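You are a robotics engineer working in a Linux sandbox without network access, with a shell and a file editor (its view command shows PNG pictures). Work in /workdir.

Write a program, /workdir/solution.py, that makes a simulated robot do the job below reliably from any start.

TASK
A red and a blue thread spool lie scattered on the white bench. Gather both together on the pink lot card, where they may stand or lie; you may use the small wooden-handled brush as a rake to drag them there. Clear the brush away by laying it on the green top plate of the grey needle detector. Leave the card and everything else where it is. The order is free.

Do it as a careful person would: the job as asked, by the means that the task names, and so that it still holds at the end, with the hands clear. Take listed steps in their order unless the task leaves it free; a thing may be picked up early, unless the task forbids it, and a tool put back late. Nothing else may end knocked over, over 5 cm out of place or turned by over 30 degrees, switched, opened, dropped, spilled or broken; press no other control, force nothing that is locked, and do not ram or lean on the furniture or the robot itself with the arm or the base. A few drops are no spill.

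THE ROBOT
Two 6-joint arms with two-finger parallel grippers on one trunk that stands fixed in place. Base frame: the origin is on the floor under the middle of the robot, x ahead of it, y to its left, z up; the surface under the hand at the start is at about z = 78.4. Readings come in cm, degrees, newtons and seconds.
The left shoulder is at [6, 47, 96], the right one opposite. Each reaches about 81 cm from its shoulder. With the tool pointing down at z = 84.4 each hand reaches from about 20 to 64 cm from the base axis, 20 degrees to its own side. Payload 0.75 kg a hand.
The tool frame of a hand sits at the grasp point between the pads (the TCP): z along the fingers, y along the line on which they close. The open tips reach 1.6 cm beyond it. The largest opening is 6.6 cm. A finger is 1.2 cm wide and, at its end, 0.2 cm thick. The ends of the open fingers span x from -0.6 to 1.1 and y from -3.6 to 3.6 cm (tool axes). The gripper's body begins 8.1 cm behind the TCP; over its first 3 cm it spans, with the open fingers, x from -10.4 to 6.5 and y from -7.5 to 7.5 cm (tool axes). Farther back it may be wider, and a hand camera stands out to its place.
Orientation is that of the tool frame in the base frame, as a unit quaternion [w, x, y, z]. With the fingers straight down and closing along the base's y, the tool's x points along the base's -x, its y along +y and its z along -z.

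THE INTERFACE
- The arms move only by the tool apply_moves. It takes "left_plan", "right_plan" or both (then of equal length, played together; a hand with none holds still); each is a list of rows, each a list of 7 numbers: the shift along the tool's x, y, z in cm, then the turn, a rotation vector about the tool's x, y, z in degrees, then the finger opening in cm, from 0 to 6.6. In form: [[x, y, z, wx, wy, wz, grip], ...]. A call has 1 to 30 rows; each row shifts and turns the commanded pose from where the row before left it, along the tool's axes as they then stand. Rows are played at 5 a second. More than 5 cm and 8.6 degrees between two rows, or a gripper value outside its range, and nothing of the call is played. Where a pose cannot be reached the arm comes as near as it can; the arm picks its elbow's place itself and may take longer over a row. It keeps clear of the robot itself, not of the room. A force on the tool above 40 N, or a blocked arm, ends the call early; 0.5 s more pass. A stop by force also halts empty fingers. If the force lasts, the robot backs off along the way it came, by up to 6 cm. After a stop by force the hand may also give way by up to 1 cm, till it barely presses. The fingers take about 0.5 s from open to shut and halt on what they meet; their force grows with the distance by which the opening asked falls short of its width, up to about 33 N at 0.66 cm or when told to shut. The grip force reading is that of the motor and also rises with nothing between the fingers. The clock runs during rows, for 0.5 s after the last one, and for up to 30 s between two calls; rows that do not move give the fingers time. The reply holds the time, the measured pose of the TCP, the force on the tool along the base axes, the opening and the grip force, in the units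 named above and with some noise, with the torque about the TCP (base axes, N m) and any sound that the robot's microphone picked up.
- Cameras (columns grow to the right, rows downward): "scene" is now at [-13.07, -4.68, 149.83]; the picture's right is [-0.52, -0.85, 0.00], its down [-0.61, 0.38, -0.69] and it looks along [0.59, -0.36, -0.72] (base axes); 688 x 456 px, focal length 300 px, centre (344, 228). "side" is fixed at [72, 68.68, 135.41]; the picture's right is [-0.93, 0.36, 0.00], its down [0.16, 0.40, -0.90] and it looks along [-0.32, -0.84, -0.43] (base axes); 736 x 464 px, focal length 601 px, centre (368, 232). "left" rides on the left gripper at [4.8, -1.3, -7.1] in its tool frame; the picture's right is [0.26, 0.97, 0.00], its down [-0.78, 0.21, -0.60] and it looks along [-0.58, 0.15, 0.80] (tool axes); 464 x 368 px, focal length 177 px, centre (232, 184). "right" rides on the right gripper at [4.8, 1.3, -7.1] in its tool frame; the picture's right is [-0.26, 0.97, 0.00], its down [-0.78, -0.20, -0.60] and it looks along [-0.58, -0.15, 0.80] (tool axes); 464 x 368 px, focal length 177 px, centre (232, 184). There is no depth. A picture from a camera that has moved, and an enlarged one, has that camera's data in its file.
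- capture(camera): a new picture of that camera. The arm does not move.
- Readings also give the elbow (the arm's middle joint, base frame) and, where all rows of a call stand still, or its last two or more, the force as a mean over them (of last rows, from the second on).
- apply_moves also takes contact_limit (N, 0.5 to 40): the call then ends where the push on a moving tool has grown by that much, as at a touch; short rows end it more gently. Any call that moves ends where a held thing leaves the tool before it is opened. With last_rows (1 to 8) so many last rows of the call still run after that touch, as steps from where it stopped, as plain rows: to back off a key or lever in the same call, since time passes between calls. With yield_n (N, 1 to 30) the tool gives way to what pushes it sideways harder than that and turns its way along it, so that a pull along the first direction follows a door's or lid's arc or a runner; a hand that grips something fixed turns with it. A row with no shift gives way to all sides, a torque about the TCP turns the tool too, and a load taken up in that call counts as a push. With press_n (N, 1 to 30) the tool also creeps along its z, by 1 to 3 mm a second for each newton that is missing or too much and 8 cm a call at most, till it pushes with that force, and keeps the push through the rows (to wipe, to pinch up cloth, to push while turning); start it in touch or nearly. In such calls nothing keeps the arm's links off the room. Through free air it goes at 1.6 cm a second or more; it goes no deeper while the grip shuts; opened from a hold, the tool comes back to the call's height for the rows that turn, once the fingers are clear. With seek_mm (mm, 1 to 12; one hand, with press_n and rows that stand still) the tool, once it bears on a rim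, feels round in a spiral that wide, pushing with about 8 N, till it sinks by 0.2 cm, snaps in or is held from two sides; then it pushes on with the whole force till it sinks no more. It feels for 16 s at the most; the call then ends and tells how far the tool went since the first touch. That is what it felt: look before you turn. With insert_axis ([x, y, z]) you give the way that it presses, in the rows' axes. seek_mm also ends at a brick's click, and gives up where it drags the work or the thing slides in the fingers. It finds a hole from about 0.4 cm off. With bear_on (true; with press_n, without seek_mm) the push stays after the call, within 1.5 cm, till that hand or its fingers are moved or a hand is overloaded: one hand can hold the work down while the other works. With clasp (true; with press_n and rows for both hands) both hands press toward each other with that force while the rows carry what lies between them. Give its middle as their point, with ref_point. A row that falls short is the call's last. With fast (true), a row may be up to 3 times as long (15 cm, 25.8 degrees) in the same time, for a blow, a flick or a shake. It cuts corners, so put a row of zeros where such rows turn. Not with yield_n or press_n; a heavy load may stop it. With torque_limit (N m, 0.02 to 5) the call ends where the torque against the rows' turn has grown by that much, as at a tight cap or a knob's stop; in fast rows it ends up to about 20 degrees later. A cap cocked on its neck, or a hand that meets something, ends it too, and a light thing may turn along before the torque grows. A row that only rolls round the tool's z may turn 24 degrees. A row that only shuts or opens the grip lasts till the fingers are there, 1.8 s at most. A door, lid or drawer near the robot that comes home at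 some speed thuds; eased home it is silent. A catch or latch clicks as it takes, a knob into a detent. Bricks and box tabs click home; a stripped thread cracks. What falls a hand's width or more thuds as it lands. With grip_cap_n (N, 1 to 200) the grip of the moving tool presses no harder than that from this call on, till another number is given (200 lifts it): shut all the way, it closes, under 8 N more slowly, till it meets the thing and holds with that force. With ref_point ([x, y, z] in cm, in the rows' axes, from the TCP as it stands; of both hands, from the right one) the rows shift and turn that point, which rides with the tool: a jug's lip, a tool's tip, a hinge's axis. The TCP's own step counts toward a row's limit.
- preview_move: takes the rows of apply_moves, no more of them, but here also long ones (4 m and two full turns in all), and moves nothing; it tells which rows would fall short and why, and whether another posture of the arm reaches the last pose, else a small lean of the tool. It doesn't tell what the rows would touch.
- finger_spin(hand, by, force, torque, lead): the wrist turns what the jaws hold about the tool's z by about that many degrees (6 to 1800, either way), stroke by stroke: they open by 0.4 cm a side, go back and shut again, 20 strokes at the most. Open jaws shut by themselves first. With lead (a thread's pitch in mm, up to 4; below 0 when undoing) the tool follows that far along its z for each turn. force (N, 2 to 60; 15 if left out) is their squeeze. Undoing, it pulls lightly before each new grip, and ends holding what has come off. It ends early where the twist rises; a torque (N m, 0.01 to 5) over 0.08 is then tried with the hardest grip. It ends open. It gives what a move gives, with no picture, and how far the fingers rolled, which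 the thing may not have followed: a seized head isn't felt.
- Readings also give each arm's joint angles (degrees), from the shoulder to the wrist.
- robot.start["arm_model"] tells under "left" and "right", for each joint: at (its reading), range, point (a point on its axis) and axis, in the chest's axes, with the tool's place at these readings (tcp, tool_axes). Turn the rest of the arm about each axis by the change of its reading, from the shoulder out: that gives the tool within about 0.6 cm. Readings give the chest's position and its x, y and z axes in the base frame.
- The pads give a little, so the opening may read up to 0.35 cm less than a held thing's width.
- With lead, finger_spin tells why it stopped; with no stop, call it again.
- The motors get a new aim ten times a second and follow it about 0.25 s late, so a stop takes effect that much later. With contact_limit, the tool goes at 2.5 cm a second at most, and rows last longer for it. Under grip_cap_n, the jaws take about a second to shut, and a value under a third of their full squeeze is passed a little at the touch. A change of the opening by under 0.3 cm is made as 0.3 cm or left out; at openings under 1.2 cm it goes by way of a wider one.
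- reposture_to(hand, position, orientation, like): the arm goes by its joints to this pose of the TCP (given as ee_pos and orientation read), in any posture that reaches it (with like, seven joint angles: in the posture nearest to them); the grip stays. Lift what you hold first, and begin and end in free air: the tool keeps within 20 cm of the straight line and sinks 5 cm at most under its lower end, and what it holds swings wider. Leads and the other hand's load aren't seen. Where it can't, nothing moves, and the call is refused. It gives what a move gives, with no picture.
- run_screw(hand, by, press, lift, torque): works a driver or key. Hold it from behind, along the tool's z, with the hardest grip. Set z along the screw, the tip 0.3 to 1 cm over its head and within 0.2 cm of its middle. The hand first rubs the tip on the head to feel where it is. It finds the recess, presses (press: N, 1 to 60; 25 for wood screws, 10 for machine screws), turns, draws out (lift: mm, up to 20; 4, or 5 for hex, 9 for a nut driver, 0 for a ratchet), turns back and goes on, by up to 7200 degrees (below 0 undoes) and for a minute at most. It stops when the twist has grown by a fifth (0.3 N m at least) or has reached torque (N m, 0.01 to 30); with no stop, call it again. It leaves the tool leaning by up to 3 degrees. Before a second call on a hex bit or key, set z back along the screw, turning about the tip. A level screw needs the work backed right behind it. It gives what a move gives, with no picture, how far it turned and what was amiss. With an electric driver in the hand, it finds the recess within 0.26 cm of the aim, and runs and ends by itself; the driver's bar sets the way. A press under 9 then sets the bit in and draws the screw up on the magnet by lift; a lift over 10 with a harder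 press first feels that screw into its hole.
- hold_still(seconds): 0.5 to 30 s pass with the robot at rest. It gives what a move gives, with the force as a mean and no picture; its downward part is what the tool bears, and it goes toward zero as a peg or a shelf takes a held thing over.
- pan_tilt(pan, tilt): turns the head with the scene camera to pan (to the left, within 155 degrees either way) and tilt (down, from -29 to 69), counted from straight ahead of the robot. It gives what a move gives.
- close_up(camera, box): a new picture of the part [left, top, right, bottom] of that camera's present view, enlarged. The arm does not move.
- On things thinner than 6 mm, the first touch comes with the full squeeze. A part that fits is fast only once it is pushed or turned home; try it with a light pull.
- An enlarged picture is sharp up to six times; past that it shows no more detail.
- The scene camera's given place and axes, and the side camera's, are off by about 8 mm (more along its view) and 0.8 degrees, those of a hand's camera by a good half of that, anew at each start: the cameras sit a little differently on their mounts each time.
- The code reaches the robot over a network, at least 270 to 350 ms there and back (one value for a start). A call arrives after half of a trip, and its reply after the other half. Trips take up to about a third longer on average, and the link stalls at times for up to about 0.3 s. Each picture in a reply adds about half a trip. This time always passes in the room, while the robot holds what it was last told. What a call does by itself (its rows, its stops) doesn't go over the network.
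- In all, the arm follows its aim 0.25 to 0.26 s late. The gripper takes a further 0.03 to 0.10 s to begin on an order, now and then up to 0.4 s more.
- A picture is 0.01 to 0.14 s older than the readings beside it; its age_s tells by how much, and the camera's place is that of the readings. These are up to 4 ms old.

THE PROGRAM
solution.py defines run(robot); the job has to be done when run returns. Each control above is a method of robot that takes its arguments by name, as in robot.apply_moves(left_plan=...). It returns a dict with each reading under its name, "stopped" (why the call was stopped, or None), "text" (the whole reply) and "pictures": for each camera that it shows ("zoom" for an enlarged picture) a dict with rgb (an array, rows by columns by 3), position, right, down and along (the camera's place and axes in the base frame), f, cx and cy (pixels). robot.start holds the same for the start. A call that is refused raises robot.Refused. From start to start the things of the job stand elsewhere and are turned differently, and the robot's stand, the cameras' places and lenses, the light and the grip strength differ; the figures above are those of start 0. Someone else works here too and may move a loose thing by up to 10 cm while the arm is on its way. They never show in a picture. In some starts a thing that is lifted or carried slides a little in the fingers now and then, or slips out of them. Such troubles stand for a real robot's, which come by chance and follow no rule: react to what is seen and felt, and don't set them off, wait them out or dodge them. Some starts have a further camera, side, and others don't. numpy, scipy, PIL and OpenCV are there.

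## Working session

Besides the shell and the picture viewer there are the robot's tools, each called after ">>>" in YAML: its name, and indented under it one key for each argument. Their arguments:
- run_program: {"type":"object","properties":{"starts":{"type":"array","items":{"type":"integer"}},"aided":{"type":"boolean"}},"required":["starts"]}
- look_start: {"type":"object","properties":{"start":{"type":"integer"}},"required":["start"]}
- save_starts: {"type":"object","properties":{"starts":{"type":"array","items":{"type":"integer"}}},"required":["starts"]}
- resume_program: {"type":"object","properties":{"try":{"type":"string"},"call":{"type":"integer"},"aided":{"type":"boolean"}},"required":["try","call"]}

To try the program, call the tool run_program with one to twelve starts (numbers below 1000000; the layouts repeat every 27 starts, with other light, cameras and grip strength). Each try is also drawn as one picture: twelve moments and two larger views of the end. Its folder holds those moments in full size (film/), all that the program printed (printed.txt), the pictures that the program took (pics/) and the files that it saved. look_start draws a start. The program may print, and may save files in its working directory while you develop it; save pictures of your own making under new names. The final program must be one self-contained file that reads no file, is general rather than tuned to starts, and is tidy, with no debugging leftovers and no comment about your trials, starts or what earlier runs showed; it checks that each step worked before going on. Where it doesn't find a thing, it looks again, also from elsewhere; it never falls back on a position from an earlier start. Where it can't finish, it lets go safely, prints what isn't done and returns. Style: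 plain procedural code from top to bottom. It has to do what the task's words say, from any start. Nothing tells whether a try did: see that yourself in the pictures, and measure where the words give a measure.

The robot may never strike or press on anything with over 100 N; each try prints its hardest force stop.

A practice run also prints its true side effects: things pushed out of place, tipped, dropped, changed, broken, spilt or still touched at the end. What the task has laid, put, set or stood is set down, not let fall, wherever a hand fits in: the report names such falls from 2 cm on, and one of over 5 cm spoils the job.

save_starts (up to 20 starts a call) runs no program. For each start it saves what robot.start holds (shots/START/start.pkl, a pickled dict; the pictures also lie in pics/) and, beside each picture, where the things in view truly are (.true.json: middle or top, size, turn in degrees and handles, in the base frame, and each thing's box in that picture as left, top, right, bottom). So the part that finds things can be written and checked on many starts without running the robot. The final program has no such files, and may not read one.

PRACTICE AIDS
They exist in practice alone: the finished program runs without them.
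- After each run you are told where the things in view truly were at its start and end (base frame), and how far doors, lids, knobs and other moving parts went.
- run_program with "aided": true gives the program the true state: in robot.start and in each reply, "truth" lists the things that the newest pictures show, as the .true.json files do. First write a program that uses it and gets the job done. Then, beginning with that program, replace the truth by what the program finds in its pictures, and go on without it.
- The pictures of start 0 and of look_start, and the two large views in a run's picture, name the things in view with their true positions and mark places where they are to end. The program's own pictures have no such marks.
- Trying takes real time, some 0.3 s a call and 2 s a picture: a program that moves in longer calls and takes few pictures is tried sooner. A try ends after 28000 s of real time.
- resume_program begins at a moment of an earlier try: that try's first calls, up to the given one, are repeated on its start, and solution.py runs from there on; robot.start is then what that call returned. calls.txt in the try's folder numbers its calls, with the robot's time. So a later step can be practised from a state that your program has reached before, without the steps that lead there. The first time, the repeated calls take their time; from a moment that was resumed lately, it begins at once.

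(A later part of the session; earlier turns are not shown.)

```bash
cd /workdir && sed -n 420,800p solution.py
```

```text
def recognise(picture, name, at, blob, expected=None):
    """The thing's pose if this patch of colour is the thing, else None. An expected pose is tried first."""
    region, edge = silhouette(picture, name, at, blob)
    if len(edge) < 30:
        return None
    nudges = [np.zeros(3), *lattice((-1.2, 1.2), (-1.2, 1.2), (-0.7, 0.7))] if expected else []
    starts = [(dict(expected, at=expected["at"] + nudge), 0.85) for nudge in nudges]
    starts += [(guess, 0.97 if name == "brush" else 0.85) for guess in guesses(picture, name, at, region)]
    best = {"score": 0.0}
    for guess, enough in starts:
        best = max(best, fit_pose(picture, name, region, edge, guess), key=lambda fit: fit["score"])
        if best["score"] > enough:
            break
    return best if best["score"] > (0.74 if name == "brush" and not expected else 0.55) else None


def match_print(picture, at):
    """The card's pose near a place from its lines of print alone, as glare can hide its pink; else None."""
    masks, ticks = picture["masks"], np.arange(-13, 13.01, 0.125)
    plane = lattice(ticks, ticks, [0]).reshape(len(ticks), -1, 3)
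    pixels = project(picture, at + plane)
    covered = morph(sample(masks["wood"] | masks["red"] | masks["blue"], pixels, 1) > 0.5, cv2.MORPH_CLOSE, 9)
    shown = 1.0 - morph(covered, cv2.MORPH_DILATE, 3)

    def stripes(image):
        return cv2.GaussianBlur(image, (0, 0), 2.2) - cv2.GaussianBlur(image, (0, 0), 7)

    ink = shown * stripes(shown * (0.9 - sample(picture["value"], pixels)).clip(0))
    best = {"score": 0.0}
    for heading in np.arange(-180.0, 180.0, 3.0):
        x, y, _ = np.moveaxis(plane[40:-40, 40:-40] @ turned(heading * UP), -1, 0)
        face = 1.0 * ((np.abs(x) < HALF["card"][0]) & (np.abs(y) < HALF["card"][1]))
        model = face * stripes(sum(0.17 * ((x > left) & (x < right) & (y > bottom) & (y < top))
                                   for left, right, bottom, top in CARD_PRINT))
        wanted = np.maximum(cv2.filter2D(shown, -1, model**2), 0.5 * np.sum(model**2))
        score = 2 * cv2.filter2D(ink, -1, model) / (wanted + cv2.filter2D(ink**2, -1, face))
        score *= np.abs(plane).max(-1) < 5
        if score.max() > best["score"]:
            best = {"kind": "card", "rest": "upright", "at": at + plane.reshape(-1, 3)[score.argmax()],
                    "heading": heading, "score": score.max()}
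    return best if best["score"] > (0.5 if np.linalg.norm(best["at"] - at) < 1 else 0.68) else None


def look_closely(robot, world, camera, name, at, slack, expected=None):
    """Find the thing in a close-up, within about slack of a place."""
    radius = np.linalg.norm(HALF[KIND[name]]) + slack
    picture = take_picture(robot, world, camera, at, radius)
    if expected:
        picture["masks"]["wood"] &= box_mask(picture, expected, slack / 2)
    near = [patch for patch in blobs(world, picture, name, COLOUR[name], at[2])
            if np.linalg.norm(patch[0] - at) < radius]
    if expected and expected["rest"] == "on its back":
        near.insert(0, (at, picture["masks"]["wood"]))  # The bristles cut its wood into several patches.
    thing = next(filter(None, (recognise(picture, name, *patch, expected) for patch in near[:3])), None)
    if name == "card" and not expected and not (thing and thing["score"] > 0.9):
        thing = match_print(picture, at) or thing
    keep(picture, camera, name, at, slack, expected, thing)  #DBG
    return thing


def search(robot, world, camera, names, spot=None):
    """Look for these things in a camera's view, or round a spot; note each that a close-up confirms."""
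    picture, whole_view = take_picture(robot, world, camera, spot, 13.0), spot is None
    for name in names:
        places = [at for at, _ in blobs(world, picture, name, COLOUR[name])[:3]]
        if whole_view and name in world["last_seen"]:
            places.append(world["last_seen"][name])
        if whole_view and name == "card":
            places += [at for at, _ in blobs(world, picture, name, "print")[:4]]
        best_score = 0.0
        for at in places:
            thing = look_closely(robot, world, camera, name, at, 3.0) if best_score < SURE[KIND[name]] else None
            if thing and thing["score"] > best_score:
                best_score, base = thing["score"], at[2] - RESTS[thing["kind"]]["upright"][1]
                place = on_level(picture, project(picture, thing["at"]), base + rest_height(thing))
                world["things"][name] = dict(thing, at=place, seen_z=thing["at"][2])
                world["last_seen"][name] = np.array([*place[:2], at[2]])
    return picture


def missing(world):
    """What is still to be found. The card and the spools are looked for together, as their places are compared."""
    groups = (["brush"], ["card", "red spool", "blue spool"])
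    return [name for group in groups if not all(name in world["things"] for name in group) for name in group]


def find_bench(robot, world):
    """Find the detector plate, take the bench's height from it and face the space before it."""
    for pan in (None, 0, 40, -40):
        if pan is not None:
            robot.pan_tilt(pan=pan, tilt=42)
        search(robot, world, "scene", ["plate"])
        if "plate" in world["things"]:
            plate = world["things"]["plate"]
            world["bench_z"] += 0.4 * np.clip(plate["seen_z"] - plate["at"][2], -3, 3)
            robot.pan_tilt(pan=float(np.degrees(np.arctan2(plate["at"][1] + 15, 65))), tilt=48)
            return True
    return False


def survey(robot, world):
    """Find all things anew. For what is not seen, look closer, then from elsewhere."""
    world["things"] = {"plate": world["things"]["plate"]}
    overview = search(robot, world, "scene", ["plate"] + missing(world))
    map_bench(world, overview)
    spots = lattice((30, 50, 70), np.arange(-72, 90, 26), [world["bench_z"]])
    spots = spots[map_value(world["inland"], spots) > 0]
    spots = spots[np.argsort(np.linalg.norm(spots - world["things"]["plate"]["at"] + (35, 0, 0), axis=1))][:10]
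    for spot in spots:
        if missing(world):
            search(robot, world, "scene", [name for name in missing(world) if name not in world["things"]], spot)
    if missing(world) and "side" in robot.start["pictures"]:
        search(robot, world, "side", missing(world))
    for hand in HANDS:
        if missing(world) and park(robot, world, hand, PARKS[1]):
            for camera in ("scene", hand):
                search(robot, world, camera, missing(world))
            park(robot, world, hand)
            search(robot, world, hand, missing(world))
    map_bench(world, overview)
    for name, thing in world["things"].items():  #DBG
        dbg("  seen", name, thing["rest"], thing["at"].round(1), round(thing["heading"]), "score %.2f z %.1f" % (thing["score"], thing["seen_z"]))  #DBG


# ---------------------------------------------------------------- the map

def map_cells(z):
    cells = lattice(np.arange(MAP_SHAPE[0]) + MAP_CORNER[0], np.arange(MAP_SHAPE[1]) + MAP_CORNER[1], [z])
    return cells.reshape(*MAP_SHAPE[:2], 3)


def map_value(grid, points, z=0.0):
    index = np.moveaxis(points - (*MAP_CORNER, z), -1, 0)[:grid.ndim]
    return ndimage.map_coordinates(grid, index, order=1, mode="nearest")


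def map_bench(world, picture):
    """Note the bench's extent and how high the other things on it may stand.

    A thing over a cell can be no higher than the point at which bare bench shows behind it.
    Only the boots are taken to be tall."""
    masks, shape, plate = picture["masks"], picture["value"].shape, world["things"]["plate"]
    cells = map_cells(world["bench_z"])
    bare = masks["pale"] | masks["pink"] | morph(morph(masks["yellow"], cv2.MORPH_OPEN, 3), cv2.MORPH_DILATE, 5)
    labels = ndimage.label(morph(sample(bare & (picture["value"] > 0.7), project(picture, cells)) > 0.5,
                                 cv2.MORPH_OPEN, 3))[0]
    bench = hull_mask(labels.shape, pixels_of(labels == np.bincount(labels[labels > 0], minlength=1).argmax()))
    world["inland"] = ndimage.distance_transform_edt(bench)

    casing = lattice(*[(-h, h) for h in DETECTOR_HALF], (0, -DETECTOR_HEIGHT))
    known = hull_mask(shape, project(picture, plate["at"] + casing @ thing_axes(plate).T))
    for thing in world["things"].values():
        known |= box_mask(picture, thing, 0.3)
    clutter = morph(~(bare | masks["floor"] | morph(known, cv2.MORPH_DILATE, 3)), cv2.MORPH_OPEN, 3)
    clutter = ndimage.binary_fill_holes(morph(clutter, cv2.MORPH_CLOSE, 5)) & morph(clutter, cv2.MORPH_CLOSE, 11)
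    columns = cells[:, :, None] + np.arange(18)[:, None] * UP
    heights = np.cumprod(sample(clutter, project(picture, columns)) > 0.5, 2).sum(2) * (world["inland"] > 1.5)
    leather = morph(sample(masks["wood"] & clutter, project(picture, cells)) > 0.5, cv2.MORPH_OPEN, 5)
    labels = ndimage.label(morph(heights > 0, cv2.MORPH_OPEN, 5))[0]
    boots = np.isin(labels, np.unique(labels[leather & (labels > 0)])) & morph(leather, cv2.MORPH_DILATE, 11)
    heights = np.where(morph(boots, cv2.MORPH_DILATE, 3), heights, np.minimum(heights, 6)).astype(float)
    heights[inset(cells, plate, DETECTOR_HALF) > 0] = DETECTOR_HEIGHT - 0.2
    heights[cells[..., 0] < DECK_FRONT] = DECK_TOP - world["bench_z"]
    world["heights"] = heights


def map_clearance(world, moved):
    """Note the distance from each point over the bench to the nearest thing but the moved one."""
    heights = world["heights"].copy()
    for name in JOBS:
        if name != moved and name in world["things"]:
            points = placed_points(world["things"][name])
            footprint = hull_mask(heights.shape, (points[:, :2] - MAP_CORNER)[:, ::-1])
            heights[footprint] = np.maximum(heights[footprint], points[:, 2].max() - world["bench_z"])
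    world["clearance"] = ndimage.distance_transform_edt(np.arange(MAP_SHAPE[2]) >= heights[..., None])


def clearance(world, positions, axes, points):
    """For each pose, the least distance from points that ride with it to anything on the bench."""
    moved = positions[..., None, :] + points @ np.swapaxes(axes, -1, -2)
    return map_value(world["clearance"], moved, world["bench_z"]).min(-1)


def hand_points(hand, gap):
    """Points on the fingers, the gripper's body, its cameras and the wrist, in tool axes."""
    inner = gap / 2
    half = np.vstack([lattice((-0.5, 0.5), [inner + 0.2], [1.6]), lattice((-0.8, 1.1), [inner + 0.9], [-0.5]),
                      lattice((-1.1, 1.8), [inner + 1.9], [-3]), lattice((-1.4, 2.4), (inner, inner + 3), [-5.5]),
                      lattice((-2, 3.2), (0, 3.7, 7.5), (-8.1, -11)), lattice((-6, -10.4), [2.2], (-8.1, -12)),
                      lattice((-3, 3), [3], (-15, -19, -23)), [(-8, 2.2, -15)]])
    return np.vstack([half, half * (1, -1, 1), lattice([6.2], -SIDE[hand] * np.array([0.5, 2.3]), (-7, -8.3))])


# ---------------------------------------------------------------- planning

def holds(thing, tight):
    """Where a thing can be held: leans, the tool's yaw, the aim from its middle, its width there and a cost.

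    The brush is best held by its head, where it balances; held by the handle, it may swing down."""
    leans = range(0, 51, 10)
    if thing["kind"] == "brush":
        wood = turned(RESTS["brush"][thing["rest"]][0]) @ (0, 0, 0.8)
        head, handle = (2.8, 1.8) if abs(wood[1]) > 0.1 else (3.2, 2.8)
        level = max(wood[2], -0.4)
        if tight:
            spots = (((2.2, 0, level), head, 0.0), ((6.0, 0, level), head, 2.5), ((-2.4, *wood[1:]), handle, 4.0))
            return [((0, 20, 35), turn, *spot) for turn in (0, 180) for spot in spots]
        return [((0, 20, 35, 40, 45, 50), 180, (2.6, 0, level), head, 0.0),
                ((0, 10, 20, 30), 0, (2.2, 0, level), head, 0.3), ((35, 40, 45, 50), 0, (-2.8, *wood[1:]), handle, 8.0)]
    if thing["rest"] == "upright":
        return [(leans, 0, (0, 0, 0.6), 2.5, 0.0)]
    return [(leans, turn, (0, 0, 0), 2.5, 0.0) for turn in (0, 180)] + [
        (leans, turn, (0, 0, 0), 4.3, 1.0) for turn in (90, -90) if not tight]


def grips(thing, tight=False):
    """The ways to hold a thing, each with the tool's place and axes while the thing has heading 0.

    For tight places the fingers open less, and the hand may also roll to one side."""
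    rolls = (0, -15, 15, -30, 30) if tight and not is_round(thing) else (0,)
    for leans, turn, aim, width, cost in holds(thing, tight):
        opening = width + 1.7 if tight else OPEN
        for hand, lean, roll in product(HANDS, leans, rolls):
            axes = turned((roll, 0, 0)) @ tool_axes(turn, lean)
            spare = rest_height(thing) + aim[2] - 0.5 - np.abs(axes[2, :2]) @ (0.5, opening / 2)
            short = np.clip(1.6 + spare / axes[2, 2], 0.0, 1.6)
            if short < 1.5:
                yield {"hand": hand, "style": (hand, lean, roll, turn, aim[0]), "width": width, "opening": opening,
                       "offset": aim - short * axes[:, 2], "axes": axes, "turn": turn,
                       "way_out": -turned((0, min(lean - 18, 0), 0))[:, 2], "release": min(width + 2.6, OPEN),
                       "cost": cost + abs(lean - 18) / 50 + 0.25 * max(lean - 45, 0) + tight + (roll / 20)**2}


def grip_pose(grip, at, heading):
    """The TCP's pose while it holds a thing that has this middle and heading."""
    turn = turned(np.multiply.outer(heading, UP))
    return at + turn @ grip["offset"], turn @ grip["axes"]


def beyond(value, easy, limit):
    """A cost that rises from 0 at easy to 4 at the limit, and is infinite past it."""
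    share = np.maximum((value - easy) / (limit - easy), 0)
    return np.where(share > 1, np.inf, 4 * share**2)


def posture_cost(world, hand, position, axes):
    angles, wrist = joint_angles(hand, position + world["shift"][hand], axes)
    twist = np.maximum(np.abs(angles[..., 4]), np.abs(angles[..., 6]))
    return (beyond(np.linalg.norm(wrist, axis=-1), 57.0, 60.2) + beyond(np.hypot(wrist[..., 0], wrist[..., 1]), 22, 12)
            + beyond(twist, 145, 168) + twist / 300 + beyond(angles[..., 5], 98, 116)
            + beyond(angles[..., 5], 15, 4))


def pose_costs(world, grip, places, headings, gap):
    """The cost of holding a thing at rest at each of these places and headings."""
    position, axes = grip_pose(grip, places, headings)
    cost = posture_cost(world, grip["hand"], position, axes)
    ok = np.isfinite(cost)
    position, axes, points = position[ok], axes[ok], hand_points(grip["hand"], gap)
    worst, room = cost[ok], clearance(world, position, axes, points)
    for away in (position + 10 * axes @ grip["way_out"], position + CARRY_HEIGHT * UP + sag(grip["hand"], position)):
        worst = np.maximum(worst, posture_cost(world, grip["hand"], away, axes))
        room = np.minimum(room, clearance(world, away, axes, points))
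    cost[ok] = worst + 2 * beyond(room, 3.0, 0.3)
    return cost


def margins(thing, sheet, places, headings):
    """How far the whole thing would lie inside the card or plate."""
    points = places[:, None] + body_points(thing) @ np.swapaxes(turned(np.outer(headings, UP)), -1, -2)
    return inset(points, sheet).min(1)


def in_place(world, name):
    thing, sheet = world["things"].get(name), world["things"].get(GOAL[name])
    if not thing or not sheet:
        return False
    margin = margins(thing, sheet, thing["at"][None], [thing["heading"]])[0]
    return margin > (-1.0 if name == "brush" else 0.3)


def with_headings(places):
    return np.repeat(places, len(HEADINGS), 0), np.tile(HEADINGS, len(places))


def goal_poses(world, name):
    """Places and headings on the thing's goal, each with a cost."""
    thing, sheet = world["things"][name], world["things"][GOAL[name]]
    if name == "brush":
        local = lattice(np.arange(-14, 15, 2), np.arange(-4, 4.1, 0.5), [rest_height(thing)])
    else:
        local = lattice(np.arange(-4.2, 4.3, 0.6), (-1.2, -0.6, 0, 0.6, 1.2), [rest_height(thing)])
    places, headings = with_headings(sheet["at"] + local @ thing_axes(sheet).T)
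    margin = margins(thing, sheet, places, headings)
    if name == "brush":
        cost = 2 * beyond(margin, 4.0, 0.0)
    else:
        cost = beyond(margin, 2.4, 0.8) + np.repeat(0.5 * (np.abs(local[:, 0]) - 2.4)**2, len(HEADINGS))
    points = body_points(thing)
    room = clearance(world, places, turned(np.outer(headings, UP)), points[points[:, 2] > 0])
    cost = cost + beyond(room, 2.0, 0.4)
    return places[cost < 10], headings[cost < 10], cost[cost < 10]


def stopover_poses(world, name):
    """Free places on the bench where the thing can be set down to be taken with another grip."""
    thing = world["things"][name]
    places = lattice(np.arange(26, 56, 4), np.arange(-60, 61, 4), [world["bench_z"] + rest_height(thing)])
    size = HALF[thing["kind"]].max()
    free = ((map_value(world["inland"], places) > size + 4)
            & (map_value(world["clearance"], places, places[0, 2]) > size + 3))
    if "card" in world["things"]:
        free &= inset(places, world["things"]["card"]) < -size - 1
    places, headings = with_headings(places[free])
    return places, headings, np.linalg.norm(places - thing["at"], axis=1) / 40


def failures(world, name):
    """The styles of grip that have failed on the thing where it is now."""
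    at = world["things"][name]["at"]
    return [grip["style"] for place, grip in world["failed"] if np.linalg.norm(place - at) < 2]


def ways_to_take(world, name, tight=False):
    """Each grip, turned as suits it best against the thing's heading, with the cost of taking the thing by it."""
    thing = world["things"][name]
    skews = HEADINGS - thing["heading"] if is_round(thing) else np.array([0.0, -8.0, 8.0])
    places = np.tile(thing["at"], (len(skews), 1))
    for grip in grips(thing, tight):
        take = pose_costs(world, grip, places, thing["heading"] + skews, grip["opening"])
        take += (0 if is_round(thing) else np.abs(skews) / 8) + 1.5 * failures(world, name).count(grip["style"])
        yield {"grip": dict(grip, skew=skews[take.argmin()]), "take": take.min(), "put": 0.0}


def put_costs(world, grip, poses):
    """The cost of setting a thing down with this grip in each of these poses (places, headings, costs)."""
    places, headings, costs = poses
    return costs + pose_costs(world, grip, places, headings, grip["release"]) if len(costs) else np.array([np.inf])


def total_cost(plan):
    return plan["take"] + plan["grip"]["cost"] + plan["put"]


def plan_move(world, name):
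    """The cheapest way to bring the thing to its goal, or to a stopover from which that is easy."""
    map_clearance(world, name)
    goals = goal_poses(world, name)
    plans = [dict(way, onto=GOAL[name], poses=goals, put=put_costs(world, way["grip"], goals).min())
             for way in ways_to_take(world, name)]
    places, headings, costs = stopover_poses(world, name)
    least = min(total_cost(dict(plan, take=0)) for plan in plans)
    if min(map(total_cost, plans)) > least + STOPOVER_COST and len(places):
        onward = np.min([total_cost(dict(plan, take=pose_costs(world, plan["grip"], places, headings, OPEN)))
                         for plan in plans], 0)
        if is_round(world["things"][name]):
            onward = np.repeat(onward.reshape(-1, len(HEADINGS)).min(1), len(HEADINGS))
        stops = places, headings, costs + onward + STOPOVER_COST
        for way in sorted([*ways_to_take(world, name), *ways_to_take(world, name, True)], key=total_cost)[:40]:
            plans.append(dict(way, onto="bench", poses=stops, put=put_costs(world, way["grip"], stops).min()))
    plan = min(plans, key=total_cost)
    return plan if np.isfinite(total_cost(plan)) else None


def carrying_path(world, thing, grip, start, end):
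    """Poses from one pose to another that keep the held thing low but clear of all else."""
    hand = grip["hand"]
    share = np.linspace(0, 1, 4 + int(np.linalg.norm(end[0] - start[0]) / 2.5))
    line = start[0] + np.outer(share, end[0] - start[0])
    outward = heading_of(line - SHOULDER[hand]) - grip["turn"]
    twists = wrapped(heading_of(np.array([start[1], end[1]]) @ grip["axes"][0]) - outward[[0, -1]])
    axes = grip_pose(grip, line, outward + np.interp(share, (0, 1), twists))[1]
    held = (body_points(thing) - grip["offset"]) @ grip["axes"]
    points = np.vstack([hand_points(hand, grip["width"]), held])
    levels = min(start[0][2], end[0][2]) + np.arange(22.0)
    trials = line[:, None] * (1, 1, 0) + levels[:, None] * UP
    room = clearance(world, trials - world["shift"][hand], axes[:, None], points)
    heights = levels[(room >= np.minimum(room.max(1, keepdims=True), 2.8)).argmax(1)]
    heights[[0, -1]] = start[0][2], end[0][2]
    apart = np.linalg.norm((line[:, None] - line)[..., :2], axis=-1)
    line[1:-1, 2] = (heights - 1.2 * apart).max(1)[1:-1]
```

```bash
cd /workdir && sed -n 800,1200p solution.py; cat dev/drop_harness.py; cat dev/mk.sh; cat dev/ed.py; cat dev/rs.py
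```

```text
    line[1:-1, 2] = (heights - 1.2 * apart).max(1)[1:-1]
    return list(zip(line, axes))


# ---------------------------------------------------------------- moving

def sag(hand, position):
    """By how much the tool may hang below its command while it rises."""
    return SAG_PER_CM * np.linalg.norm((position - SHOULDER[hand])[..., :2], axis=-1, keepdims=True) * UP


def steps_between(start, end, step):
    """Evenly spaced poses after one pose up to another, each within one row of the last."""
    turn = Rotation.from_matrix(start[1].T @ end[1]).as_rotvec(degrees=True)
    count = 1 + int(max(np.linalg.norm(end[0] - start[0]) / step, np.linalg.norm(turn) / 7))
    return [(start[0] + share * (end[0] - start[0]), start[1] @ turned(share * turn))
            for share in np.arange(1, count + 1) / count]


def play_rows(robot, world, hand, track):
    """Play one row for each pose. False if the arm was stopped or cannot take the last pose."""
    for first in range(0, len(track), 12):
        poses, rows = [world["aim"][hand]] + track[first:first + 12], []
        for (aim, aim_axes), (position, axes) in zip(poses, poses[1:]):
            turn = Rotation.from_matrix(aim_axes.T @ axes).as_rotvec(degrees=True)
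            rows.append([float(v) for v in (*(aim_axes.T @ (position - aim)), *turn, world["grip"][hand])])
        try:
            world["reading"] = robot.apply_moves(**{hand + "_plan": rows})
        except robot.Refused as refusal:
            print(f"The {hand} arm could not move: {refusal}")
            return False
        stopped, fell_short = world["reading"]["stopped"], "out of reach" in world["reading"]["text"]
        if stopped: dbg("    stop:", world["reading"]["stopped"], world["reading"][hand + "_wrist_force"], hand_pose(world, hand)[0], np.round(world["reading"][hand + "_joint angles"]))  #DBG
        if fell_short: dbg("    stop: short", [l for l in world["reading"]["text"].split("\n") if "out of reach" in l], np.round(world["reading"][hand + "_joint angles"]))  #DBG
        world["aim"][hand] = hand_pose(world, hand) if stopped or fell_short else poses[-1]
        if stopped or fell_short and not swing(robot, world, hand, *poses[-1]):
            return False
    return True


def play(robot, world, hand, poses, step=2.5):
    """Command the tool along these poses: by rows, but by the joints where the wrist is nearly straight."""
    last, track = world["aim"][hand], []
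    for pose in poses:
        for next_pose in steps_between(last, pose, step):
            before, after = joint_angles(hand, *last)[0], joint_angles(hand, *next_pose)[0]
            last = next_pose
            if np.abs(after - before).max() < np.clip(after[5], 1.0, 14.0):
                track.append(next_pose)
            elif play_rows(robot, world, hand, track) and swing(robot, world, hand, *next_pose):
                dbg("    swung", after.round())  #DBG
                track = []
            else:
                return False
    return play_rows(robot, world, hand, track)


def steer(robot, world, hand, position, axes=None, step=2.0):
    """Move the command by as much as the tool is read to be off this pose."""
    (aim, aim_axes), (now, now_axes) = world["aim"][hand], hand_pose(world, hand)
    target = aim + position - now, aim_axes if axes is None else axes @ now_axes.T @ aim_axes
    return play(robot, world, hand, [target, target], step)


def set_fingers(robot, world, hand, *gaps):
    """Open or shut the fingers through these openings; give the opening that they reach."""
    world["grip"][hand] = gaps[-1]
    rows = [[0, 0, 0, 0, 0, 0, float(gap)] for gap in gaps + gaps[-1:] * 3]
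    world["reading"] = robot.apply_moves(**{hand + "_plan": rows})
    return world["reading"][hand + "_finger_gap"]


def swing(robot, world, hand, position, axes):
    """Go to a pose through free air, by the joints. False if the arm did not get there."""
    x, y, z, w = Rotation.from_matrix(axes).as_quat().tolist()
    try:
        world["reading"] = robot.reposture_to(hand=hand, position=position.tolist(), orientation=[w, x, y, z],
                                              like=joint_angles(hand, position, axes)[0].tolist())
    except robot.Refused as refusal:
        print(f"The {hand} arm could not move: {refusal}")
        return False
    world["aim"][hand] = hand_pose(world, hand) if world["reading"]["stopped"] else (position, axes)
    return not world["reading"]["stopped"]


def raised(world, hand, position, axes):
    """The pose that results when the shoulder lifts the whole arm above everything on the bench."""
    hinge = direction(-SIDE[hand] * joint_angles(hand, position, axes)[0][0] - 90.0)
    for angle in range(0, 42, 2):
        lift = turned(angle * hinge)
        lifted = SHOULDER[hand] + lift @ (position - SHOULDER[hand])
        if lifted[2] > world["bench_z"] + 24:
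            break
    return lifted, lift @ axes


def park(robot, world, hand, place=PARKS[0]):
    """Lift the arm and take it out of the head camera's view."""
    if hand_pose(world, hand)[0][2] < world["bench_z"] + 20:
        swing(robot, world, hand, *raised(world, hand, *hand_pose(world, hand)))
    pose = np.multiply(place, (1, SIDE[hand], 1)), tool_axes(0.0, 0.0)
    return swing(robot, world, hand, *pose) or play(robot, world, hand, [pose])


def calibrate(robot, world, hand):
    """Once for each hand, find from its fingertips where its camera really sits."""
    if hand not in world["mount_error"]:
        picture = take_picture(robot, world, hand)
        error = find_mount_error(picture, *hand_pose(world, hand), world["reading"][hand + "_finger_gap"])
        dbg("    mount", error)  #DBG
        if error is not None:
            world["mount_error"][hand] = error


def slipped(robot, world, hand):
    return set_fingers(robot, world, hand, 0.0) < 0.5


def back_off(robot, world, hand, reason):
    print(reason)
    steer(robot, world, hand, hand_pose(world, hand)[0] + 7 * UP)


def let_go(robot, world, hand, gap=OPEN):
    """Open the fingers gently, lift them a little and draw them back along themselves."""
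    now = world["reading"][hand + "_finger_gap"]
    set_fingers(robot, world, hand, min(now + 0.3, OPEN), min(now + 0.8, OPEN), max(gap, min(now + 1.5, OPEN)))
    aim, axes = world["aim"][hand]
    lifted = aim + sag(hand, aim)
    play(robot, world, hand, [(lifted, axes), (lifted - 9 * axes[:, 2], axes)], 1.5)


def follow(robot, world, hand, name, last, slack):
    """The thing as the hand camera sees it now, or None if it does not lie about as it was last seen."""
    calibrate(robot, world, hand)
    seen = look_closely(robot, world, hand, name, last["at"], slack, last)
    dbg("    look", seen and (seen["rest"], seen["at"].round(2), round(seen["heading"]), round(seen["score"], 2)), "tcp", hand_pose(world, hand)[0])  #DBG
    if not seen or seen["rest"] != last["rest"]:
        return None
    moved, turn = seen["at"] - last["at"], wrapped(seen["heading"] - last["heading"])
    if seen["kind"] == "spool":
        turn = 0.0 if is_round(seen) else wrapped(2 * turn) / 2
    if max(np.linalg.norm(moved[:2]), abs(moved[2])) > 3.5 + len(failures(world, name)) or abs(turn) > 15:
        return None
    return dict(seen, heading=last["heading"] + turn)


def pick_up(robot, world, name, plan):
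    """Close in on the thing by the hand camera and grip it. Gives its middle and heading, or None."""
    grip, thing, hand = plan["grip"], world["things"][name], plan["grip"]["hand"]
    seen = dict(thing, at=thing["at"] + world["shift"][hand])
    position, axes = grip_pose(grip, seen["at"], seen["heading"] + grip["skew"])
    hover = position + 10 * axes @ grip["way_out"]
    if not (swing(robot, world, hand, *raised(world, hand, hover, axes))
            and swing(robot, world, hand, hover + 3 * UP, axes)):
        return None
    world["grip"][hand] = OPEN
    steer(robot, world, hand, hover, axes)
    set_fingers(robot, world, hand, OPEN)
    for look, stand_off in enumerate((7.0, 4.5, 0.0) if name == "brush" else (6.5, 4.0, 2.0, 0.0)):
        seen = follow(robot, world, hand, name, seen, 1.5 if look else 4.0)
        if not seen:
            back_off(robot, world, hand, f"The {name} is not where it was seen.")
            return None
        world["shift"][hand] = np.clip(seen["at"] - thing["at"], -3, 3)
        if put_costs(world, grip, plan["poses"]).min() > plan["put"] + 2.5 + look:
            back_off(robot, world, hand, f"The {name} needs another grip.")
            return None
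        position, axes = grip_pose(grip, seen["at"], seen["heading"] + grip["skew"])
        if stand_off == 0 and grip["opening"] < OPEN:
            set_fingers(robot, world, hand, grip["opening"])
        if not steer(robot, world, hand, position + stand_off * axes @ grip["way_out"], axes, 0.7):
            back_off(robot, world, hand, f"The way to the {name} is not clear.")
            return None
    for _ in range(3):
        if np.linalg.norm(hand_pose(world, hand)[0] - position) > 0.25:
            steer(robot, world, hand, position)
    dbg("    off", ((hand_pose(world, hand)[0] - position) @ axes).round(2))  #DBG
    gap = set_fingers(robot, world, hand, grip["width"] + 1.6, grip["width"] + 0.8, grip["width"], 0.0)
    dbg("    gap", world["reading"][hand + "_finger_gap"], "shift", world["shift"][hand].round(2), np.round(world["reading"][hand + "_joint angles"]))  #DBG
    if not -1.1 < gap - grip["width"] < 0.7:
        print(f"The fingers missed the {name}.")
        let_go(robot, world, hand)
        return None
    return seen["at"] + hand_pose(world, hand)[0] - position, seen["heading"] + grip["skew"]


def lower(robot, world, hand, position, axes):
    """Bring what is held down toward this pose, until the hand stops sinking because the thing bears.

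    Joint friction also holds the hand still, but only while the command is yet above it."""
    for _ in range(50):
        if world["reading"][hand + "_finger_gap"] < 0.5:
            return
        (aim, aim_axes), (before, before_axes) = world["aim"][hand], hand_pose(world, hand)
        height, step = before[2] - position[2], np.clip(sag(hand, position)[2] / 8, 0.25, 0.4)
        if height > 1.8:
            drop = np.clip(aim[2] - position[2] - 2.0, 0.4, 1.0 + max(aim[2] - before[2], 0.0))
            target = aim + (position - before) * (1, 1, 0) - drop * UP, axes @ before_axes.T @ aim_axes
        else:
            target = aim - step * UP, aim_axes
        play(robot, world, hand, [target], 0.7)
        target, now = world["aim"][hand], hand_pose(world, hand)[0]
        pressing = now[2] - target[0][2]
        dbg("     low %.1f" % (target[0][2] - position[2]), (now - position).round(2), world["reading"][hand + "_wrist_force"][2], world["reading"][hand + "_finger_gap"])  #DBG
        resisted = before[2] - now[2] < step / 3 or world["reading"][hand + "_wrist_force"][2] > 12
        if resisted and pressing > (-0.6 if height < 0.6 else 0.4) or pressing > 1.3 or height < -3.0:
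            break
    play(robot, world, hand, [(target[0] + (step + max(pressing, 0.0)) * UP, target[1])])


def carry(robot, world, thing, grip, at, heading):
    """Carry the held thing to just above a place and heading. False if it did not get there."""
    hand = grip["hand"]
    end = grip_pose(grip, at + CARRY_HEIGHT * UP, heading)
    for _ in range(2):
        position, axes = hand_pose(world, hand)
        start = position + CARRY_HEIGHT * UP, axes
        path = [(point + sag(hand, point), axes) for point, axes in carrying_path(world, thing, grip, start, end)]
        dbg("    path z", np.round([(p - sag(hand, p))[2] - position[2] for p, _ in path]))  #DBG
        if play(robot, world, hand, path) or slipped(robot, world, hand):
            break
    dbg("    carried", (hand_pose(world, hand)[0] - end[0]).round(1), world["reading"][hand + "_finger_gap"], np.round(world["reading"][hand + "_joint angles"]))  #DBG
    return np.linalg.norm((hand_pose(world, hand)[0] - end[0])[:2]) < 2.5


def place_on_card(robot, world, hand, place):
    """Where a planned place on the card is by the hand camera."""
    card = world["things"]["card"]
    expected = dict(card, at=card["at"] + world["shift"][hand])
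    seen = look_closely(robot, world, hand, "card", expected["at"], 3.0, expected)
    dbg("    sheet", seen and ((seen["at"] - expected["at"]).round(1), round(wrapped(seen["heading"] - card["heading"])), round(seen["score"], 2)))  #DBG
    if not seen or seen["score"] < 0.8 or np.linalg.norm(seen["at"] - expected["at"]) > 3.0:
        seen = expected
    return seen["at"] + turned(wrapped(2 * (seen["heading"] - card["heading"])) / 2 * UP) @ (place - card["at"])


def put_down(robot, world, name, plan, taken):
    """Set the held thing down at the best planned place, or else where it was taken. True if as planned."""
    grip, thing, hand = plan["grip"], world["things"][name], plan["grip"]["hand"]
    best = put_costs(world, grip, plan["poses"]).argmin()
    place, heading = plan["poses"][0][best], plan["poses"][1][best]
    dbg("    to", place.round(1), heading, "put %.1f" % put_costs(world, grip, plan["poses"]).min())  #DBG
    if plan["onto"] == "plate":
        world["shift"][hand][2] /= 2  # The arm's own share of the error in height changes with its reach.
    at = place + world["shift"][hand]
    arrived = carry(robot, world, thing, grip, at, heading)
    if not slipped(robot, world, hand):
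        if not arrived:
            print(f"The way with the {name} is blocked.")
            at, heading = taken
            carry(robot, world, thing, grip, at, heading)
        elif plan["onto"] == "card":
            at = place_on_card(robot, world, hand, place)
        lower(robot, world, hand, *grip_pose(grip, at, heading))
    if slipped(robot, world, hand):
        back_off(robot, world, hand, f"The {name} slipped from the fingers.")
        world["fallen"].add(name)
        return False
    let_go(robot, world, hand, grip["release"])
    world["last_seen"][name] = at - world["shift"][hand]
    world["fallen"].discard(name)
    return arrived


# ---------------------------------------------------------------- the job

def run(robot):
    world = {"reading": robot.start, "bench_z": ROUGH_BENCH_Z, "things": {}, "last_seen": {}, "failed": [],
             "fallen": set(), "mount": {}, "mount_error": {}, "grip": {hand: OPEN for hand in HANDS},
             "shift": {hand: np.zeros(3) for hand in HANDS}}
    world["aim"] = {hand: hand_pose(world, hand) for hand in HANDS}
    for hand in HANDS:
        calibrate(robot, world, hand)
        park(robot, world, hand)
        calibrate(robot, world, hand)
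    if not find_bench(robot, world):
        print("Not done: the needle detector was not found, and nothing was moved.")
        return

    survey(robot, world)
    for _ in range(MAX_ROUNDS):
        waiting = [name for name in JOBS if name in world["things"] and GOAL[name] in world["things"]
                   and (name in world["fallen"] or not in_place(world, name))]
        waiting.sort(key=lambda name: len(failures(world, name)) // 3)
        plans = ((name, plan_move(world, name)) for name in waiting)
        name, plan = next(((name, plan) for name, plan in plans if plan), (None, None))
        if not plan:
            break
        grip = plan["grip"]
        print(f"Moving the {name} onto the {plan['onto']} with the {grip['hand']} hand.")
        dbg("   ", "style", *grip["style"][1:], "o%.1f" % grip["opening"], "skew %d" % grip["skew"], "cost %.1f+%.1f" % (plan["take"], plan["put"]), "t", world["reading"]["time"])  #DBG
        taken = pick_up(robot, world, name, plan)
        if not (taken and put_down(robot, world, name, plan, taken)):
            world["failed"].append((world["things"][name]["at"], grip))
        park(robot, world, grip["hand"])
        survey(robot, world)

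    undone = [name for name in JOBS if not in_place(world, name)]
    for name in undone:
        print(f"Not done: the {name} is not seen on the {GOAL[name]}.")
    if not undone:
        print("Done: both spools are on the card and the brush lies on the plate.")


#HARNESS
MAX_ROUNDS = 30
_carry, _survey = carry, survey
_left = {"brush": BRUSH_DROPS, "spool": SPOOL_DROPS}
_rng = []
def survey(robot, world):
    _survey(robot, world)
    for t in robot.capture(camera="scene").get("truth", []):
        if "centre" in t and (t["name"] == "suede brush" and BRUSH_DROPS or t["name"] == "thread spool" and SPOOL_DROPS):
            dbg("    true", t["name"][-5:], t["centre"], t.get("yaw"), t.get("tilt"), "h%.1f" % (t["centre"][2] - world["bench_z"]))
def carry(robot, world, thing, grip, at, heading):
    if not _rng: _rng.append(np.random.default_rng(int(robot.start["pictures"]["scene"]["rgb"].sum())))
    rng, hand, kind = _rng[0], grip["hand"], thing["kind"]
    if _left[kind] <= 0 or kind == "brush" and at[2] < world["bench_z"] + 6:
        return _carry(robot, world, thing, grip, at, heading)
    _left[kind] -= 1
    position, axes = hand_pose(world, hand)
    path = carrying_path(world, thing, grip, (position + CARRY_HEIGHT * UP, axes), grip_pose(grip, at + CARRY_HEIGHT * UP, heading))
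    if kind == "brush":
        d = np.array([inset(p - world["shift"][hand], world["things"]["plate"], DETECTOR_HALF) for p, _ in path])
        k = int(np.abs(d - rng.uniform(-12, 1)).argmin()); dbg("DROP at %.0f" % d[k])
    else:
        k = int(rng.integers(1, len(path) - 1)); dbg("DROP spool")
    path = [(p + sag(hand, p) + EXTRA * (kind == "spool") * UP, a) for p, a in path]
    k = max(k, 1)
    play(robot, world, hand, path[:k])
    class R:
        Refused = robot.Refused; reposture_to = robot.reposture_to
        def apply_moves(**kw):
            for rows in kw.values():
                for r in rows[1:]: r[6] = 6.6
            return robot.apply_moves(**kw)
    play(R, world, hand, path[k:k + 3])
    set_fingers(robot, world, hand, 6.6)
    if kind == "spool": steer(robot, world, hand, hand_pose(world, hand)[0] + 4 * UP)
    return False
# usage: dev/mk.sh BRUSH SPOOL EXTRA ; without args strips the harness
cd /workdir; python - "$@" <<'P'
import sys
s=open('solution.py').read().split('\n\n\n#HARNESS')[0].rstrip('\n')+'\n'
if len(sys.argv)>1: s+=open('dev/drop_harness.py').read().replace('BRUSH_DROPS',sys.argv[1]).replace('SPOOL_DROPS',sys.argv[2]).replace('EXTRA',sys.argv[3])
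compile(s,'s','exec'); open('solution.py','w').write(s)
P
s=open('solution.py').read()
def rep(a,b,n=1):
    global s
    assert s.count(a)==n,(s.count(a),a)
    s=s.replace(a,b)
def fn(name,text):
    global s
    a=s.index('\ndef '+name+'(')+1; b=s.find('\n\n\n',a)
    s=s[:a]+text.strip('\n')+(s[b:] if b>0 else '\n')
def save():
    compile(s,'solution.py','exec'); open('solution.py','w').write(s)
import sys,glob,re
for d in sorted(glob.glob('runs/%s_*'%sys.argv[1]),key=lambda x:int(x.split('start')[1])):
    out=[]
    L=open(d+'/log.txt').read().split('\n')
    for i,l in enumerate(L):
        if l.startswith('Moving'):
            m=re.match(r"Moving the (.*) onto the (\w+) with the (\w)",l); n=L[i+1]
            out.append('\n  %s>%s %s %s c%s'%(m[1].split()[0],m[2],m[3],re.search(r'style (.*) skew',n)[1].replace(' o6.6','').replace(' ',','),re.search(r'cost ([\d.+]+)',n)[1]))
        elif l.startswith('    true') and 'slipped' in ''.join(L[i-8:i]): out.append(re.sub(r'\s+',' ',l))
        elif l.startswith('    gap'): out.append('g'+l.split()[1])
        elif l.startswith('    carried'): out.append('car'+l[13:].split(']')[0].split()[-1])
        elif l.startswith('    sheet') and '1.0)' not in l[-7:]: out.append(re.sub(r'[\s()]+','',l))
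        elif l.startswith('     low') and not L[i+1].startswith('     low'): out.append('z'+l.split(']')[0].split()[-1]+' F'+l.split(']')[1].split()[0])
        elif 'slipped' in l: out.append('SLIP')
        elif l.startswith('    stop') or 'None' in l and not l.startswith('    {') or (l and l[0]!=' '): out.append('!'+l.strip()[:70] if not l.startswith('Done') else 'DONE')
        elif l.startswith('  seen') and ('upright' not in l or float(re.search(r'score ([\d.]+)',l)[1])<0.8): (lambda t: t in out or out.append(t))('?'+re.sub(r'\[.*\] (-?\d+) score (\d.\d).*',r'\2',l.strip()[5:]))
    print(d[5:],' '.join(out))
```

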